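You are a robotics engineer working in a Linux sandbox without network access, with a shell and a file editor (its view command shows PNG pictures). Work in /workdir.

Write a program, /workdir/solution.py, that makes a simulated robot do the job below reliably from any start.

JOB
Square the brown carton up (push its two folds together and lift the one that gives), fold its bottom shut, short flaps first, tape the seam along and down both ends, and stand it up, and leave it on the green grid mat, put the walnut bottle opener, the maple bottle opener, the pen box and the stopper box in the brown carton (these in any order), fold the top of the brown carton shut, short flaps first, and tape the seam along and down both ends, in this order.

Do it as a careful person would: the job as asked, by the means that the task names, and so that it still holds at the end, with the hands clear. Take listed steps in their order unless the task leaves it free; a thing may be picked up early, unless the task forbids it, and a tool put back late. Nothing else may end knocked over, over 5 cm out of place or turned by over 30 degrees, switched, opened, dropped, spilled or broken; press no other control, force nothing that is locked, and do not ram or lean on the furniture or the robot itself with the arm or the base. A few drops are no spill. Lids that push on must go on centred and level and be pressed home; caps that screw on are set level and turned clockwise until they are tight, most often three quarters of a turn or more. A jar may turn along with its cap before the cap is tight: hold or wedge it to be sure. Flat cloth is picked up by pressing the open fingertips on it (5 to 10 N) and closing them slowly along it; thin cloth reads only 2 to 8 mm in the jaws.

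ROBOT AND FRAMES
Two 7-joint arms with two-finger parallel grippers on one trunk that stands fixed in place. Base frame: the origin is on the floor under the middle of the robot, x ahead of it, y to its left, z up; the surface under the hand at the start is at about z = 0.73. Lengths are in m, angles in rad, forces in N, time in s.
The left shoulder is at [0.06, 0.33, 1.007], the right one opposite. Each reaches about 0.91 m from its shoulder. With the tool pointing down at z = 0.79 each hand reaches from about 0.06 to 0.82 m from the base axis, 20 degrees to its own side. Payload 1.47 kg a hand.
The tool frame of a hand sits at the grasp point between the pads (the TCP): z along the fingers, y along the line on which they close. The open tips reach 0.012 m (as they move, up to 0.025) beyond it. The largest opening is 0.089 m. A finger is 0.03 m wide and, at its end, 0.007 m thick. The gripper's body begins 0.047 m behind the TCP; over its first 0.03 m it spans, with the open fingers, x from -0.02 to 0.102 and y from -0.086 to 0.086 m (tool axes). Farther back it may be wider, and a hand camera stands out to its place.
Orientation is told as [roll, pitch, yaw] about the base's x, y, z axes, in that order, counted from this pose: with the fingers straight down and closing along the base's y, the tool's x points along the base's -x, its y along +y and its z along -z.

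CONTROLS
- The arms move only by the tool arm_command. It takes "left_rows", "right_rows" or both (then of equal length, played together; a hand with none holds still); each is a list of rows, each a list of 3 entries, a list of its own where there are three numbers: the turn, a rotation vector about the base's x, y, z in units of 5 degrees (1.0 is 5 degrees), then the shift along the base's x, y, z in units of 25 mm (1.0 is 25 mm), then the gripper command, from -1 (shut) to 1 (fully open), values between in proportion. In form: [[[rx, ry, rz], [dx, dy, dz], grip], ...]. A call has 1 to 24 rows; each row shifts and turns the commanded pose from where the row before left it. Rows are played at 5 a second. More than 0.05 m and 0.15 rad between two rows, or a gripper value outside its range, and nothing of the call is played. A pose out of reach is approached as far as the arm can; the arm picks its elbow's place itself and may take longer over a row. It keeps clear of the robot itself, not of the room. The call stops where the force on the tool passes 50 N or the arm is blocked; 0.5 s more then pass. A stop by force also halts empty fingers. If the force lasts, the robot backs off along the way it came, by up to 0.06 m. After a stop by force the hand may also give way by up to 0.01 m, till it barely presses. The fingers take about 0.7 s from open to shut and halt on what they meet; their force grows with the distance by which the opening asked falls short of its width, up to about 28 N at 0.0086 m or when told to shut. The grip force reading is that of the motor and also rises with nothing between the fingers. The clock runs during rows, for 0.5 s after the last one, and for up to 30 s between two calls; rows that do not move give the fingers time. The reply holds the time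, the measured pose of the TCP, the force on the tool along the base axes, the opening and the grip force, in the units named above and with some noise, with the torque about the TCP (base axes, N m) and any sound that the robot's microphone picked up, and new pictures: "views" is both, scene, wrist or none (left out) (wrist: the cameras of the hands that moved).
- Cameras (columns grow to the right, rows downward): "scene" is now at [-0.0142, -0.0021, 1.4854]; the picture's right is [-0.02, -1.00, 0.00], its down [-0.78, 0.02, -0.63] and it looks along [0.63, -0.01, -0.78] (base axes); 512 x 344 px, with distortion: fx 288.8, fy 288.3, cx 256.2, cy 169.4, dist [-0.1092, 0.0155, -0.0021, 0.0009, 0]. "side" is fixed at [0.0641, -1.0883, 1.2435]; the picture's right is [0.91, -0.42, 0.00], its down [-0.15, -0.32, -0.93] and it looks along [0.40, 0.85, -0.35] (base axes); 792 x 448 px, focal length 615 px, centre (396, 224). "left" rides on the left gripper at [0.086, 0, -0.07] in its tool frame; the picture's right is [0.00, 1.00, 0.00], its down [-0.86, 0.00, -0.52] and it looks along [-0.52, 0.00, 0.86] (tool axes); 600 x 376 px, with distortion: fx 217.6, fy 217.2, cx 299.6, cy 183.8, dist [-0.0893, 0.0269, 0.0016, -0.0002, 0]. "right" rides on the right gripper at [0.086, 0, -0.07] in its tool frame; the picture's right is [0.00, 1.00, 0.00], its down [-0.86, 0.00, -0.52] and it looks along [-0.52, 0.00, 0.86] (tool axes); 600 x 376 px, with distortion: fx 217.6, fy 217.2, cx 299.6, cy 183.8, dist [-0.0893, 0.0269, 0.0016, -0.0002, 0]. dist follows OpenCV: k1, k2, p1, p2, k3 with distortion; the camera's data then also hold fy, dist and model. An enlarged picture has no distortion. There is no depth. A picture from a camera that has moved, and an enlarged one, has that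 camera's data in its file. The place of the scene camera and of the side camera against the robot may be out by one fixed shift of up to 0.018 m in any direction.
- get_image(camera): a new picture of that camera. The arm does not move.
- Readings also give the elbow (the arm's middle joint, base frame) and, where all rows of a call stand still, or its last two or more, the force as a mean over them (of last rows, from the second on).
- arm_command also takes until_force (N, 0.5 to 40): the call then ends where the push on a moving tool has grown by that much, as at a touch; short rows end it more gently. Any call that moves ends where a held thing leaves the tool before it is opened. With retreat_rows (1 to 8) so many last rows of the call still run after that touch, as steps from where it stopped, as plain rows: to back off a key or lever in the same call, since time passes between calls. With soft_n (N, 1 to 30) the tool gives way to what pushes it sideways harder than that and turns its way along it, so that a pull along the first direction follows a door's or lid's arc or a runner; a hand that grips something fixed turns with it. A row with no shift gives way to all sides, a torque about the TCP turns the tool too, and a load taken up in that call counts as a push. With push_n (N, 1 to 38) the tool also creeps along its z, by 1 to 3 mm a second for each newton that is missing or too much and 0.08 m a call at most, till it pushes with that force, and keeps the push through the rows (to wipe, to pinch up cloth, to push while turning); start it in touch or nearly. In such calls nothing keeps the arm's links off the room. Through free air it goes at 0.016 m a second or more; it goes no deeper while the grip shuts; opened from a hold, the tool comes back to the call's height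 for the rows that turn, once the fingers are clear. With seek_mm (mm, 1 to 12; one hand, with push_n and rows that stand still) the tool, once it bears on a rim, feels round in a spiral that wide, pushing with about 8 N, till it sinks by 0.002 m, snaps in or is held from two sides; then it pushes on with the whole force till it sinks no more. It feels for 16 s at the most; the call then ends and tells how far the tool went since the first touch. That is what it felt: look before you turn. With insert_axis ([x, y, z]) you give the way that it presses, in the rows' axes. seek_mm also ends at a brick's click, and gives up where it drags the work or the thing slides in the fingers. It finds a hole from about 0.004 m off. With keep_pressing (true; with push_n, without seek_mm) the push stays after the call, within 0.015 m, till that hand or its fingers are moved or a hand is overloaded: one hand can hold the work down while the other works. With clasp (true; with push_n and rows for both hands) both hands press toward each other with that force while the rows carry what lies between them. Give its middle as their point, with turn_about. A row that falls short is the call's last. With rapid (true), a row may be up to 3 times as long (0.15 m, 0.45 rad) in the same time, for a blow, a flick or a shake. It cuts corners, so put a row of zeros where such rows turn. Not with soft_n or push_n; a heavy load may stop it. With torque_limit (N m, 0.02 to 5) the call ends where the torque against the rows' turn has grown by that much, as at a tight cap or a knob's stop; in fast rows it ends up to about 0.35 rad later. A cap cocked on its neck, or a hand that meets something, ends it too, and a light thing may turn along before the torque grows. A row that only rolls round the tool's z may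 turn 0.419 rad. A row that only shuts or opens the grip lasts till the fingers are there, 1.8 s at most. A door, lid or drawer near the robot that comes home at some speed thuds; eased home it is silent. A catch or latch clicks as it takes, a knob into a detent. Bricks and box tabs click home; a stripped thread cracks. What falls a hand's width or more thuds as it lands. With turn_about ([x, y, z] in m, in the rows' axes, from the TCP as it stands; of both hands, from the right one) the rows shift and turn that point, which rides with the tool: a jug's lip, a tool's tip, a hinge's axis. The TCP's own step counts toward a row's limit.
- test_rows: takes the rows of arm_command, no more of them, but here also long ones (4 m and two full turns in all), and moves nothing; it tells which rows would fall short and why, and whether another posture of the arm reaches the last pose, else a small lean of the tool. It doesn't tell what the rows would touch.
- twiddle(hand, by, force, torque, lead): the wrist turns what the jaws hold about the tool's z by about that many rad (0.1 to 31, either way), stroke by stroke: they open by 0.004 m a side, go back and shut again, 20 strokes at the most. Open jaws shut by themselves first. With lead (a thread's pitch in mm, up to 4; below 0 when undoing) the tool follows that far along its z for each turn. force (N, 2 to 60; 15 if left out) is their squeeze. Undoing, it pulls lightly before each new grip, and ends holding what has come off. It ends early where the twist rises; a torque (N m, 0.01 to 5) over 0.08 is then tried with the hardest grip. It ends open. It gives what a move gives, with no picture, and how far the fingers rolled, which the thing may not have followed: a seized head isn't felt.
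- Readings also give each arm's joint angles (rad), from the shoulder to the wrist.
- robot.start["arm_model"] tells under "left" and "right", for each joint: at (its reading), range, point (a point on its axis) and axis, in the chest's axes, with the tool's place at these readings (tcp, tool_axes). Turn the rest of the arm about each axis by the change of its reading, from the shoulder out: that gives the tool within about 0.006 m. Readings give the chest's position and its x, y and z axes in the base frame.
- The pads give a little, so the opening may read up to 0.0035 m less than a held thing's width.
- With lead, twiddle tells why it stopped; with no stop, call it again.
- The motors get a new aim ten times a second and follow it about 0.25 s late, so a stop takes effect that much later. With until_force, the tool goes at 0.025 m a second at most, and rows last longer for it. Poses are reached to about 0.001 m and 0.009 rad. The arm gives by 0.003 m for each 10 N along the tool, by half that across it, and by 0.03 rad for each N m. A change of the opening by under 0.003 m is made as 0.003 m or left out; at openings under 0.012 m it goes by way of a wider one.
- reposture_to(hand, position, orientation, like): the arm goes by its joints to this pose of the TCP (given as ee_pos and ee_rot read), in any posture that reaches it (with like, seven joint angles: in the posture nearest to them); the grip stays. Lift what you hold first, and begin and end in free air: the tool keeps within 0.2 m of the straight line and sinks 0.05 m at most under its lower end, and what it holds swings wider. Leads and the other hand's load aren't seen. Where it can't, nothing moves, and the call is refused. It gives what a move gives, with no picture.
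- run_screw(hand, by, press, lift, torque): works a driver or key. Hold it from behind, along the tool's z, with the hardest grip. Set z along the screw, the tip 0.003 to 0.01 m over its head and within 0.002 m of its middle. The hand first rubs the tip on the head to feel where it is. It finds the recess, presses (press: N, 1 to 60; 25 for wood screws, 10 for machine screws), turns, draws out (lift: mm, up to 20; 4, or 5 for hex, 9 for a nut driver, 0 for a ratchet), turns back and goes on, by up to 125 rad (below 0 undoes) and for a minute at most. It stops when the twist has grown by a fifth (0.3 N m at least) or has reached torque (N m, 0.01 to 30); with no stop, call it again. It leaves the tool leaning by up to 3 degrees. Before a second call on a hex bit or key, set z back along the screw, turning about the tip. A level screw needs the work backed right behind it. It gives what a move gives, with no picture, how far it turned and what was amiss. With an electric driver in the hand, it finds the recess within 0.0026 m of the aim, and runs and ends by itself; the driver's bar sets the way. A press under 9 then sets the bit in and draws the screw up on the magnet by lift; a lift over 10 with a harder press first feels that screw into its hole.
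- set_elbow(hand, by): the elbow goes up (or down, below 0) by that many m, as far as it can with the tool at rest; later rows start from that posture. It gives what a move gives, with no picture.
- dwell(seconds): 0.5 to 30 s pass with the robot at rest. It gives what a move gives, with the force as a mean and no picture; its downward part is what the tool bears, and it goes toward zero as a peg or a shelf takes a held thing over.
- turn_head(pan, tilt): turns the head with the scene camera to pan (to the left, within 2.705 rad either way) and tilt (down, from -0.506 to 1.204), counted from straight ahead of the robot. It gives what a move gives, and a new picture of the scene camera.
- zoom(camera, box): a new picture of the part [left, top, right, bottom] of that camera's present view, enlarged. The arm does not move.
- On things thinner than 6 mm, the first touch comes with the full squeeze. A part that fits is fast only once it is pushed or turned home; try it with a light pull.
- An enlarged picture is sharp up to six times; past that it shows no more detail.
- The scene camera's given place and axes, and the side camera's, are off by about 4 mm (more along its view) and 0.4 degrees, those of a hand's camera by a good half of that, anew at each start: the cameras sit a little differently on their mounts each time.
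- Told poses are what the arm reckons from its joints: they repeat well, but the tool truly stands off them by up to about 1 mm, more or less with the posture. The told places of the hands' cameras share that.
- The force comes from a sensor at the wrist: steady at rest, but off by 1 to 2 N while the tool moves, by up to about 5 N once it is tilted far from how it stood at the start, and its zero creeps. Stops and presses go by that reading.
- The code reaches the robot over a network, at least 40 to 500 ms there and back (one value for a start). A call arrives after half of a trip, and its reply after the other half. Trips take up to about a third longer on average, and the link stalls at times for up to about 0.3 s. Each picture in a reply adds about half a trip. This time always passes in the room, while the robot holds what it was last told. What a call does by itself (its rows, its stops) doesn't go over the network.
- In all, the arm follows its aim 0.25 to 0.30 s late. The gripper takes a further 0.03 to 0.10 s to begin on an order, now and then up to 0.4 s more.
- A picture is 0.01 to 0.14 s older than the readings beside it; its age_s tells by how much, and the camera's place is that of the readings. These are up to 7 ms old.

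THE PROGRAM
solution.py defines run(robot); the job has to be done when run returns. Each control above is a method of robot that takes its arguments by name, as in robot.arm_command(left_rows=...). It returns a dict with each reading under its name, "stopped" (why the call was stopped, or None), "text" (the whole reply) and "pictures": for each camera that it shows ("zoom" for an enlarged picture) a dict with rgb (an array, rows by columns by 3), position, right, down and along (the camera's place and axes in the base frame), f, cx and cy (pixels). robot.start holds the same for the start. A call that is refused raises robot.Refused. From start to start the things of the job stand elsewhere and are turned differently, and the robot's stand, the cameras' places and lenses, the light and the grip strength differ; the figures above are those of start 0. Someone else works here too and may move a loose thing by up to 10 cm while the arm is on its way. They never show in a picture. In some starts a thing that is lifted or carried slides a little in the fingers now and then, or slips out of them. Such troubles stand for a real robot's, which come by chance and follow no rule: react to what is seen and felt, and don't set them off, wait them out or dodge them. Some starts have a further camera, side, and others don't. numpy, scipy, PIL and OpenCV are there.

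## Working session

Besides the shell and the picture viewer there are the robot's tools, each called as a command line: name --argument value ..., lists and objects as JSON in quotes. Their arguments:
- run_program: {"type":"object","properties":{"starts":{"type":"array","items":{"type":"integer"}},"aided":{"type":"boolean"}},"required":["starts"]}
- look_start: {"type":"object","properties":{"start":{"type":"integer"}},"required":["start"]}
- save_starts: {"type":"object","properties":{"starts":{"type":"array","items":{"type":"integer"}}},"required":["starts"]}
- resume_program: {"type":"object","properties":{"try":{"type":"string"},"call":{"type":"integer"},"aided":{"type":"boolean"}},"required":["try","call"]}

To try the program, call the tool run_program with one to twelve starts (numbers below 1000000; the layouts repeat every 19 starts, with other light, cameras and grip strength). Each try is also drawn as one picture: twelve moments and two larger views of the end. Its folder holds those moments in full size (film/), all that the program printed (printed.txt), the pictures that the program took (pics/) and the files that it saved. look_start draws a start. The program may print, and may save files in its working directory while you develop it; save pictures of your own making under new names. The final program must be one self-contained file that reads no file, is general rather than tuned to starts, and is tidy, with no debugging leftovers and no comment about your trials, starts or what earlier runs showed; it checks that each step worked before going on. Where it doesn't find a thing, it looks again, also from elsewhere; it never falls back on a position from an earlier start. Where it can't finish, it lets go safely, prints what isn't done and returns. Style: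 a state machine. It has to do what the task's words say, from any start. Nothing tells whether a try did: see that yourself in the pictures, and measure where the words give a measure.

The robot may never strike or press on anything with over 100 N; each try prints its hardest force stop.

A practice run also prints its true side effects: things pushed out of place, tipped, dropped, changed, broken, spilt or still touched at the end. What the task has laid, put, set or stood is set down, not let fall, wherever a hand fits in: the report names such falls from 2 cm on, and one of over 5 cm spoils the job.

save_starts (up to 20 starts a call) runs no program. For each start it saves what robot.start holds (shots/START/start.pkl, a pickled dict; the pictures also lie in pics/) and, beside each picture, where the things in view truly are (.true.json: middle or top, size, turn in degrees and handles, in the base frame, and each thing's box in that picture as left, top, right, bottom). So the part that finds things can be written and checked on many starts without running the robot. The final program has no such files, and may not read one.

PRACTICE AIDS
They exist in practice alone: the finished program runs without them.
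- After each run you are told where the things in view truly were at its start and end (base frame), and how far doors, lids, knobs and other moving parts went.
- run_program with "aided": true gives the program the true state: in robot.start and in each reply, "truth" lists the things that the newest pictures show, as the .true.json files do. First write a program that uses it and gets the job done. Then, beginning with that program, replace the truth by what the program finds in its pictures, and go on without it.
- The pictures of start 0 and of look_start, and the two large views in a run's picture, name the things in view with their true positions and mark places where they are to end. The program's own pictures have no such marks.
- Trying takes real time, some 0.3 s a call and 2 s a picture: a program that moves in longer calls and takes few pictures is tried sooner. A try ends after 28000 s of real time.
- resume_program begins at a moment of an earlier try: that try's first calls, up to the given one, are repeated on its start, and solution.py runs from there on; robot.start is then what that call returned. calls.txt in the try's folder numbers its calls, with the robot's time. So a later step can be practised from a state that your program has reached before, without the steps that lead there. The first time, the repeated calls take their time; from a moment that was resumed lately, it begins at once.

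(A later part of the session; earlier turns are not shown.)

```bash
cd /workdir && ls runs | tail -20 && wc -l src/*.py
```

```text
059_start45
060_start58
060_start60
060_start61
060_start62
060_start63
060_start65
060_start66
060_start68
060_start72
060_start74
061_start62
061_start63
061_start65
061_start72
062_start72
063_start63
064_start62
065_start72
066_start63
  384 src/a_base.py
  118 src/b_things.py
  319 src/c_eyes.py
  813 src/d_job.py
 1634 total
```

```bash
cd /workdir && cat src/d_job.py | sed -n 1,420p
```

```text
# ---------------------------------------------------------------- the job

STEPS = ('square the carton', 'fold and tape its bottom', 'stand it up on the mat',
         *(f'put the {name} in' for name in GOODS), 'fold and tape its top', 'leave the tape gun in its place')

# The state that takes over after trouble in a state; any other state is tried again.
FALLBACK = {
    'survey': 'review_mat',
    **dict.fromkeys(('make_room', 'square', 'upend', 'overfold'), 'review'),
    **dict.fromkeys(('short_flaps', 'straighten', 'long_flaps', 'shut', 'check_tape', 'turn_over', 'shift_carton'), 'review_carton'),
    **dict.fromkeys(('first_end', 'seam', 'last_end', 'down_end'), 'leave_seam'),
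    **dict.fromkeys(('take_gun', 'lift_gun', 'put_gun'), 'review_gun'),
    **dict.fromkeys(('pick', 'fetch', 'stow'), 'review_goods'),
}
MOST_VISITS = 7


class Job:
    """The state machine: each state is a method that returns the name of the next one."""

    def __init__(self, robot):
        self.robot = robot
        self.arms = Arms(robot)
        self.eyes = Eyes(robot, self.arms)
        self.visits = Counter()
        self.done = set()
        self.mat = self.box = self.work = None
        self.upright = self.barred = self.holding_flaps = False
        # The gun: where it lies and belongs; the hand's lean on it, and its pose as planned with and as first seen.
        self.gun = self.gun_home = self.hold = self.first_seen = None
        self.lean = UPRIGHT
        # Taping: each hand's force in free air, the height at which the roller presses, and where the seam ends.
        self.free = {}
        self.ride = self.far = None
        # The goods still to pack and their places; a free spot within easy reach; how the present one is held.
        self.waiting, self.goods = list(GOODS), {}
        self.spot = self.choice = self.held = None

    def step(self, state):
        where = state, self.upright, len(self.waiting)
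        self.visits[where] += 1
        if self.visits[where] > MOST_VISITS:
            return 'give_up'
        try:
            return getattr(self, state)()
        except (Trouble, self.robot.Refused) as trouble:
            print(f'{state}: {trouble}')
            return FALLBACK.get(state, state)

    # -- after trouble

    def back_off(self, *hands):
        """Lowers what the hands hold till it stands, opens them a little, draws them back and parks them."""
        arms = self.arms
        for hand in hands:
            arms.sync(hand)
            if arms.loads.pop(hand, None):
                arms.shift(hand, (TABLE - arms.point[hand][2]) * EZ, step=0.005, touch=4)
        arms.move(**{hand: [Aim(width=min(arms.width(hand) + 0.02, WIDEST), rows=4)] for hand in hands})
        back = {hand: arms.point[hand] - 0.04 * arms.axes[hand][:, 2] for hand in hands if arms.point[hand][2] < 1.04}
        if back:
            with suppress(Trouble, self.robot.Refused):
                arms.move(step=0.02, **{hand: [Aim(point), Aim(vec(*point[:2], max(1.04, point[2])))] for hand, point in back.items()})
        arms.park(*hands)

    def review_mat(self):
        for hand in HANDS[::-1]:
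            self.arms.swing_to(hand, LOOKOUT[hand], HAND_DOWN, POSTURE['lookout'][hand])
        return 'survey'

    def review(self):
        """Sees how far the carton has been opened and stood up."""
        self.back_off(*HANDS)
        self.box = self.eyes.any_carton(self.mat)
        if self.box.point[2] > TABLE:
            return 'overfold'
        return 'upend' if self.box.shear > 35 else 'make_room'

    def review_carton(self):
        """Sees where the carton stands and how far its flaps are folded."""
        self.back_off(*HANDS)
        self.holding_flaps = False
        self.box, flaps = self.eyes.standing_carton(self.box, OPEN, SHORTS_IN, HALF_SHUT, SHUT, camera='any')
        if abs(self.box.shear - 90) > 8 and max(flaps) < 25 and not self.upright:
            return 'overfold'
        if apart(self.box, self.work) > 0.03:
            return 'shift_carton'
        if self.upright and self.waiting:
            return 'pick'
        if min(flaps) > 75:
            return 'check_tape'
        if min(flaps) > 22:
            return 'shut'
        return 'straighten' if self.barred else 'short_flaps'

    def review_gun(self):
        if 'right' in self.arms.loads:
            return 'put_gun'
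        self.back_off('right')
        self.gun = self.eyes.gun(self.gun_home, (0.25, 0.3), 'scene' if self.holding_flaps else 'any')
        return 'take_gun'

    def review_goods(self):
        arms, name = self.arms, self.waiting[0]
        if 'left' in arms.loads:
            arms.go('left', Aim(vec(*arms.point['left'][:2], self.hub()[2])), step=0.02)
            return 'fetch'
        over_carton = clearance(self.box, (2 * HALF_WIDE, 2 * HALF_LONG), arms.point['left'][None]) < 0.02
        self.back_off('left')
        try:
            self.goods[name] = self.find_good(name)
        except Trouble:
            if not over_carton:
                raise
            print(f'the {name} fell over the carton and is not on the table')
            self.done.add(f'put the {self.waiting.pop(0)} in')
        return 'review_carton'

    def give_up(self):
        """Sets down what the hands hold and takes them away."""
        last = [move for hand, move in zip(HANDS, (self.fetch, self.put_gun)) if hand in self.arms.loads]
        for move in (*last, lambda: self.back_off(*HANDS)):
            with suppress(Trouble, self.robot.Refused):
                move()
        print('Not done:', '; '.join(step for step in STEPS if step not in self.done))
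        return 'stop'

    # -- looking round

    def see_carton(self, *expected):
        """Finds the standing carton anew; it has to be square, at the work place, and its upper flaps about as expected."""
        box, flaps = self.eyes.standing_carton(self.box, *expected)
        self.box = Place(*box.point, box.yaw)
        if abs(box.shear - 90) > 8 or np.abs(flaps - np.array(expected)).min(axis=0).max() > 25:
            raise Trouble('the carton is not folded as it should be')
        if apart(box, self.work) > 0.035:
            raise Trouble('the carton is not at the work place')
        return self.box

    def find_good(self, name):
        return self.eyes.good(name, Place(*self.mat.at(0.04, 0.38, 0), 0), (0.28, 0.33), 'any')

    def survey(self):
        """Sees the mat with each hand's camera from both sides, which trues the cameras."""
        arms, eyes = self.arms, self.eyes
        lane = {'left': 0.05, 'right': -0.3}
        arms.move(**{hand: [Aim(vec(0.45, lane[hand], 1.03), HAND_DOWN, WIDEST)] for hand in HANDS})
        views = [eyes.glance(hand) for hand in HANDS]
        for hand in HANDS:
            arms.swing_to(hand, vec(0.62, lane[hand], 1.03), tool(-EZ, EX), POSTURE['park'][hand])
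            views.append(eyes.glance(hand))
        arms.park(*HANDS)
        eyes.face_table()
        self.mat = eyes.calibrate(views)
        return 'find_things'

    def find_things(self):
        self.goods = {name: self.find_good(name) for name in GOODS}
        self.gun = self.gun_home = self.eyes.gun(Place(*self.mat.at(0, -0.35, 0), 0), (0.2, 0.16), 'any')
        self.box = Place(*self.mat.at(0, 0.075, 0), 0, FLAT_SHEAR)
        return 'make_room'

    def obstacles(self):
        shapes = [good_shape(name, place) for name, place in self.goods.items()] + [gun_shape(self.gun_home)]
        return np.vstack([footprint(shape) for shape in shapes])

    def goods_edge(self):
        """The y of the goods' rightmost corner."""
        return min(good_shape(name, place)[0][:, 1].min() for name, place in self.goods.items())

    def work_place(self, slack, z):
        """Where both hands reach the carton best, at most some way before the middle of the mat, and clear of the goods."""
        x, y, _ = self.mat.point
        return Place(np.clip(0.55, x - slack, x + 0.04),
                     np.clip(-0.15, y - 0.04, min(y + 0.09, self.goods_edge() - 0.145)), z, WORK_YAW)

    # -- squaring

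    def make_room(self):
        """Slides the flat carton till there is room for the fingers at both of its folds."""
        arms, mat, obstacles = self.arms, self.mat.point, self.obstacles()
        flat = self.box = self.eyes.lying_carton(self.box, 'any')
        centre = flat.at(0, -0.075, 0)

        def moved(x, y, yaw):
            return Place(*(centre + vec(x, y, 0)), flat.yaw + yaw)

        def room(place):
            away = FLAT[1] / 2 + 0.023
            gaps = [clearance(Place(*place.at(0, side * away, 0), place.yaw), (0.1, 0.03), obstacles) for side in (1, -1)]
            return min(*gaps, arms.spare_reach('left', Aim(place.at(0, away, 0.17), HAND_DOWN)))

        def depth(place):
            return prism(place, rectangle(*FLAT), 0, 0)[:, 0].max()

        def merit(slide):
            place = moved(*slide)
            swept = min(clearance(moved(*(share * slide)), FLAT, obstacles) for share in (0.25, 0.5, 0.75, 1))
            if swept < least or depth(place) > deepest or place.point[0] < mat[0] - 0.09:
                return -1
            return min(room(place), 0.016) - 0.04 * np.linalg.norm(slide[:2]) - 0.0001 * abs(slide[2]) - 0.00005 * abs(place.yaw)

        now = moved(0, 0, 0)
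        if room(now) > 0.005:
            return 'square'
        least, deepest = min(0.005, clearance(now, FLAT, obstacles)), max(depth(now), mat[0] + 0.14)
        goal = moved(*max(vec(*product(np.arange(-0.1, 0.045, 0.01), np.arange(-0.08, 0.085, 0.01), range(-16, 17, 4))), key=merit))
        if room(goal) < room(now) + 0.003:
            if room(now) > 0:
                return 'square'
            raise Trouble('there is no room at the folds of the flat carton')
        top = (2 * BOARD + tip_reach(0.08)) * EZ
        arms.go('right', Aim(centre + 0.2 * EZ, tool(-EZ, flat.ex), 0.08), Aim(centre + top + 0.03 * EZ))
        arms.go('right', Aim(centre + top + 0.004 * EZ), step=0.015, rest=3)
        arms.press('right', -EZ, 8, arms.force('right'), 2500, 0.015)
        arms.go('right', Aim(arms.point['right'] + goal.point - centre, tool(-EZ, goal.ex)), step=0.005, swing=0.03)
        arms.shift('right', 0.15 * EZ)
        arms.park('right')
        return 'make_room'

    def square(self):
        """Pushes the folds together with the sides of the fingers till the carton gives, and opens it past square."""
        arms, mat, flat = self.arms, self.mat.point, self.box
        corner = flat.at(0, -0.11, 0)
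        fold = {'left': flat.at(0, 0.11, 0), 'right': corner + 0.15 * (sin(flat.shear) * EZ - cos(flat.shear) * flat.ey)}
        out = {hand: SIDE[hand] * flat.ey for hand in HANDS}
        beside = {hand: vec(*fold[hand][:2], max(TABLE, fold[hand][2] - 0.012)) + 0.021 * out[hand] for hand in HANDS}
        for hand in HANDS:
            arms.swing_to(hand, beside[hand] + 0.17 * EZ, tool(-EZ, out[hand]), POSTURE['fold'][hand])
        if apart(flat, self.eyes.lying_carton(flat, 'left')) > 0.012:
            raise Trouble('the flat carton has been moved')
        arms.move(**{hand: [Aim(beside[hand] + 0.08 * EZ, width=0.05)] for hand in HANDS})
        arms.approach(**{hand: [Aim(beside[hand] + 0.025 * EZ)] for hand in HANDS})
        arms.shift('left', -0.003 * out['left'])
        if not arms.shift('right', -0.026 * out['right'], step=0.001, touch=4):
            raise Trouble('the folds were not where they were seen')
        arms.shift('right', -0.005 * out['right'], rest=2)

        contact = vec(-0.015, 0, 0.018)
        axes = dict(arms.axes)
        offset = {hand: arms.point[hand] + axes[hand] @ contact - fold[hand] for hand in HANDS}
        left_end = min(self.goods_edge() - 0.065, max(0.0, mat[1] + 0.11))
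        stage = vec(np.clip(0.57 + 0.4 * left_end, mat[0] - 0.08, mat[0] + 0.09), left_end - 0.22, TABLE)

        def hold(opened, raised, lean, carried):
            """Both hands at the folds, with the carton opened and its front wall raised about their corner."""
            yaw = turn(EZ, -flat.yaw * carried)
            along, pivot = yaw @ flat.ey, corner + (stage - corner) * carried
            left = pivot + yaw @ offset['left'] + 0.22 * (cos(raised) * along + sin(raised) * EZ)
            right = pivot + yaw @ offset['right'] + 0.15 * (sin(opened - raised) * EZ - cos(opened - raised) * along)
            left_axes, right_axes = turn(np.cross(EZ, along), lean) @ yaw @ axes['left'], yaw @ axes['right']
            return Aim(left - left_axes @ contact, left_axes), Aim(right - right_axes @ contact, right_axes)

        def through(*keys):
            for begin, end in zip(vec(*keys), vec(*keys)[1:]):
                count = int(np.abs((end - begin) * [1, 1, 1, 40]).max() / 2.5) + 1
                left, right = zip(*(hold(*key) for key in np.linspace(begin, end, count + 1)[1:]))
                arms.move(left=left, right=right)
            return np.linalg.norm(arms.force('left'))

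        # The carton gives most readily while its folds are about level; if it holds out, they are rocked.
        shut, level = (flat.shear, 0, 0, 0), (52, 22, 0, 0)
        if through(shut, level) > 16 and through(level, (58, 18, 0, 0), (58, 30, 0, 0), level) > 16:
            through(level, shut)
            raise Trouble('the carton did not give')
        through(level, (65, 36, 8, 0.5), (90, 45, 10, 1), (115, 52, 10, 1), (105, 42, 14, 1), (98, 25, 22, 1), (95, 8, 24, 1))
        arms.shift('right', -0.06 * EY, step=0.004)
        arms.shift('left', 0.025 * EY, step=0.003)
        arms.move(left=[Aim(arms.point['left'] + vec(0, 0.03, 0.12)), Aim(arms.point['left'] + vec(-0.05, 0.12, 0.25))],
                  right=[Aim(arms.point['right'] + vec(0, -0.03, 0.08)), Aim(arms.point['right'] + vec(0, -0.1, 0.15))])
        arms.park('right')
        self.box = Place(stage[0], stage[1] + 0.11, TABLE, 0, 60)
        return 'upend'

    def upend(self):
        """Takes the lying carton by its upper bottom flap and stands it on its top flaps."""
        arms = self.arms
        box = self.eyes.lying_carton(self.box)
        if box.shear < 35:
            raise Trouble('the carton has not stayed open')
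        hinge = box.at(-HALF_HIGH, 0.04 - HALF_WIDE * cos(box.shear), 0.15 * sin(box.shear) + 0.005)

        def pitched(degrees):
            return box.axes @ turn(EY, degrees) @ turn(EZ, -45) @ tool(EX, -EY)

        flap = hinge + box.axes @ vec(-0.064, 0, 0.003)
        raised = hinge + box.axes @ turn(EY, 25) @ vec(-0.064, 0, 0)
        ahead = pitched(25)[:, 2]
        arms.swing_to('left', vec(0.52, flap[1] + 0.03, 1.02), pitched(25), POSTURE['upend'])
        arms.go('left', Aim(flap - 0.07 * ahead + 0.07 * EZ, width=0.08), Aim(flap - 0.06 * ahead), Aim(flap), step=0.02)
        arms.go('left', *(Aim(flap + (raised - flap) * k, width=0.08 * (1 - k), rows=2) for k in (0.25, 0.5, 0.75, 1)),
                rest=4)
        x = 0.06 + max(self.mat.point[0] - 0.085, min(box.point[0], 0.55)) - box.point[0]
        y = 0.07 - HALF_WIDE * cos(box.shear)
        arms.go('left', Aim(raised + 0.02 * box.ex + 0.07 * EZ, pitched(45)), Aim(box.at(x - 0.02, y, 0.27), pitched(80)),
                Aim(box.at(x + 0.005, y, 0.27), pitched(100)), step=0.01, swing=0.05)
        arms.go('left', Aim(box.at(x + 0.005, y, 0.249)), Aim(box.at(x, y, 0.239), pitched(90)), step=0.005, swing=0.05)
        arms.go('left', Aim(width=0.04, rows=4), Aim(box.at(x, y + 0.05, 0.30)), Aim(box.at(x - 0.05, y + 0.25, 0.33)), step=0.025)
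        centre = box.at(x - HALF_WIDE * sin(box.shear), y - 0.04, ON_FLAPS - TABLE)
        self.box = Place(*centre, box.yaw, box.shear)
        return 'overfold'

    def overfold(self):
        """Bends the upright creases past square, so that they stay so, and sets the carton at the work place."""
        arms = self.arms
        box, _ = self.eyes.standing_carton(self.box, OPEN)

        def hold(place, lift):
            axes = turn(EZ, place.shear - 90) @ leaning(place.ex, -place.ex, 15)
            return {hand: Aim(place.at(0, SIDE[hand] * HALF_LONG, 0.101 + lift), axes) for hand in HANDS}

        for hand, aim in hold(box, 0.085).items():
            arms.swing_to(hand, aim.point, aim.axes, POSTURE['pinch'][hand])
        arms.move(step=0.02, **{hand: [Aim(width=0.05, rows=2), aim, Aim(width=0, rows=5)] for hand, aim in hold(box, 0).items()})
        work = self.work_place(0.06, box.point[2])
        near = box.point - 0.02 * EX
        keys = [hold(box, 0.01)] + [hold(Place(*near, box.yaw, shear), 0.01) for shear in (140, 90)]
        keys += [hold(Place(*(near + (work.point - near) * k), box.yaw + (work.yaw - box.yaw) * k), 0.01)
                 for k in np.linspace(0.2, 1, 5)]
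        arms.move(step=0.015, swing=0.06, **{hand: [key[hand] for key in keys] for hand in HANDS})
        arms.move(step=0.005, **{hand: [aim, Aim(width=0.04, rows=4)] for hand, aim in hold(work, 0).items()})
        arms.move(step=0.02, **{hand: [aim] for hand, aim in hold(work, 0.06).items()})
        self.box = self.work = work
        return 'short_flaps'

    # -- flaps

    def short_flaps(self):
        """Folds both short flaps against each other; the right hand's open fingers end holding both down."""
        arms = self.arms
        box = self.see_carton(OPEN, SHORTS_IN)
        self.done.add('square the carton')

        def on_flap(side, x, angle, radius, gap):
            """A point over the outer face of a short flap."""
            gap += BOARD / 2
            return box.at(x, side * (HALF_LONG - radius * sin(angle) + gap * cos(angle)),
                          HALF_HIGH - 0.004 + radius * cos(angle) + gap * sin(angle))

        def left(angle, radius=0.0, gap=0.0):
            lean = np.interp(angle, [40, 90], [20, 38])
            axes = leaning(box.ey, box.ey, lean)
            tip = on_flap(1, 0.018, angle, radius + np.interp(angle, [0, 55], [0.06, 0.041]), gap + FINGER_HALF * abs(cos(angle + lean)))
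            return Aim(tip - tip_reach(0) * axes[:, 2], axes, 0)

        def right(angle, radius=0.0, gap=0.0):
            tip = on_flap(-1, 0.018, angle, radius + np.interp(angle, [0, 55, 90], [0.065, 0.056, 0.067]), gap)
            return Aim(tip + WIDEST / 2 * box.ey + tip_reach(WIDEST) * EZ, tool(-EZ, box.ex), WIDEST)

        arms.wind('left', Aim(box.at(0.018, HALF_LONG + 0.06, 0.19), left(0).axes, 0))
        arms.wind('right', right(0, 0.082, 0.015))
        arms.move(left=[left(0, 0.042, 0.02)], right=[right(0, 0.047, 0.015)])
        arms.move(left=[left(0, 0, 0.015)], right=[right(0, 0, 0.015)], step=0.02)
        both = np.linspace(0, 55, 12)
        if arms.move(left=[left(a) for a in both], right=[right(a) for a in both], touch=12):
            self.barred = True
            raise Trouble('the short flaps are barred')
        arms.go('left', *(left(a) for a in np.linspace(60, 96, 8)))
        arms.go('right', *(right(a) for a in np.linspace(60, 93, 8)), rest=2)
        arms.go('left', Aim(arms.point['left'] + 0.02 * EZ + 0.01 * box.ey), Aim(box.at(0.0, HALF_LONG + 0.06, 0.15)), step=0.02)
        return 'long_flaps'

    def straighten(self):
        """Bends each long flap back a little, since one that leans in bars the way of the short ones."""
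        arms, box = self.arms, self.box
        self.barred = False

        def pinch(side, angle, lift=0.0, width=None):
            roll = turn(box.ey, -side * angle)
            return Aim(box.at(side * HALF_WIDE, 0, HALF_HIGH) + roll @ ((FLAP + lift) * EZ), roll @ tool(-EZ, -box.ey), width)

        above = pinch(1, 0, 0.07)
        arms.swing_to('right', above.point, above.axes, POSTURE['fold']['right'])
        for side in (1, -1):
            arms.go('right', pinch(side, 0, 0.07, 0.05), pinch(side, 0), Aim(width=0, rows=5), pinch(side, -16), pinch(side, -3),
                    Aim(width=0.05, rows=4), pinch(side, 0, 0.07), step=0.02, swing=0.05)
        return 'review_carton'

    def crease(self, hand, angle, back=0.0, lift=0.0, width=None):
        """A hand at the end of a long flap: the left hand takes the near one, the right hand the far one."""
        side, box = SIDE[hand], self.box
        roll = turn(box.ey, side * angle)
        axes = roll @ leaning(side * box.ey, side * box.ey, 57)
        point = box.at(-side * HALF_WIDE, side * 0.106, HALF_HIGH) + roll @ (0.064 * EZ)
        return Aim(point - back * axes[:, 2] + lift * EZ, axes, width)

    def long_flaps(self):
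        """Creases each long flap with a pinch, so that it stays leaning in over the short ones."""
        arms, box = self.arms, self.box
        for hand in HANDS:
            if hand == 'right':
                arms.go(hand, Aim(arms.point[hand] + 0.11 * EZ), self.crease(hand, 18, 0.0, 0.06, 0.07), step=0.03)
            arms.go(hand, self.crease(hand, 18, 0.015, 0.05, 0.07), self.crease(hand, 18), Aim(width=0, rows=5), step=0.02)
            arms.go(hand, *(self.crease(hand, angle) for angle in np.linspace(22, 68, 11)))
        arms.move(**{hand: [self.crease(hand, angle) for angle in np.linspace(63, 42, 5)] for hand in HANDS})
        arms.move(step=0.02, **{hand: [Aim(width=0.03, rows=3), self.crease(hand, 42, 0.08)] for hand in HANDS})
        arms.move(**{hand: [Aim(box.at(0, SIDE[hand] * 0.24, 0.2), leaning(box.ex, SIDE[hand] * box.ey, 20))] for hand in HANDS})
        return 'shut'

    def shut(self):
        """Presses both long flaps flat with the left hand's fingers astride the seam, and holds them so."""
        arms = self.arms
        box = self.see_carton(HALF_SHUT, SHUT)
        axes = leaning(-box.ey, box.ey, 40)

        def astride(angle, lift=0.0):
            width = min(WIDEST, 2 * (HALF_WIDE - 0.057 * sin(angle) + BOARD / 2 * cos(angle)))
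            tips = box.at(0, 0.075, HALF_HIGH + 0.057 * cos(angle) + BOARD / 2 * sin(angle) + lift)
            return Aim(tips - axes @ vec(-0.015, 0, tip_reach(width)), axes, width)

        arms.go('left', Aim(box.at(0, 0.2, 0.2), axes, WIDEST), astride(36, 0.04), rest=2)
        self.free['left'] = arms.force('left')
        arms.go('left', astride(36), *(astride(angle) for angle in np.linspace(40, 90, 13)), astride(90, -0.007), step=0.015, rest=2)
        self.press_flaps()
        self.holding_flaps = True
        return 'take_gun'

    def press_flaps(self):
```

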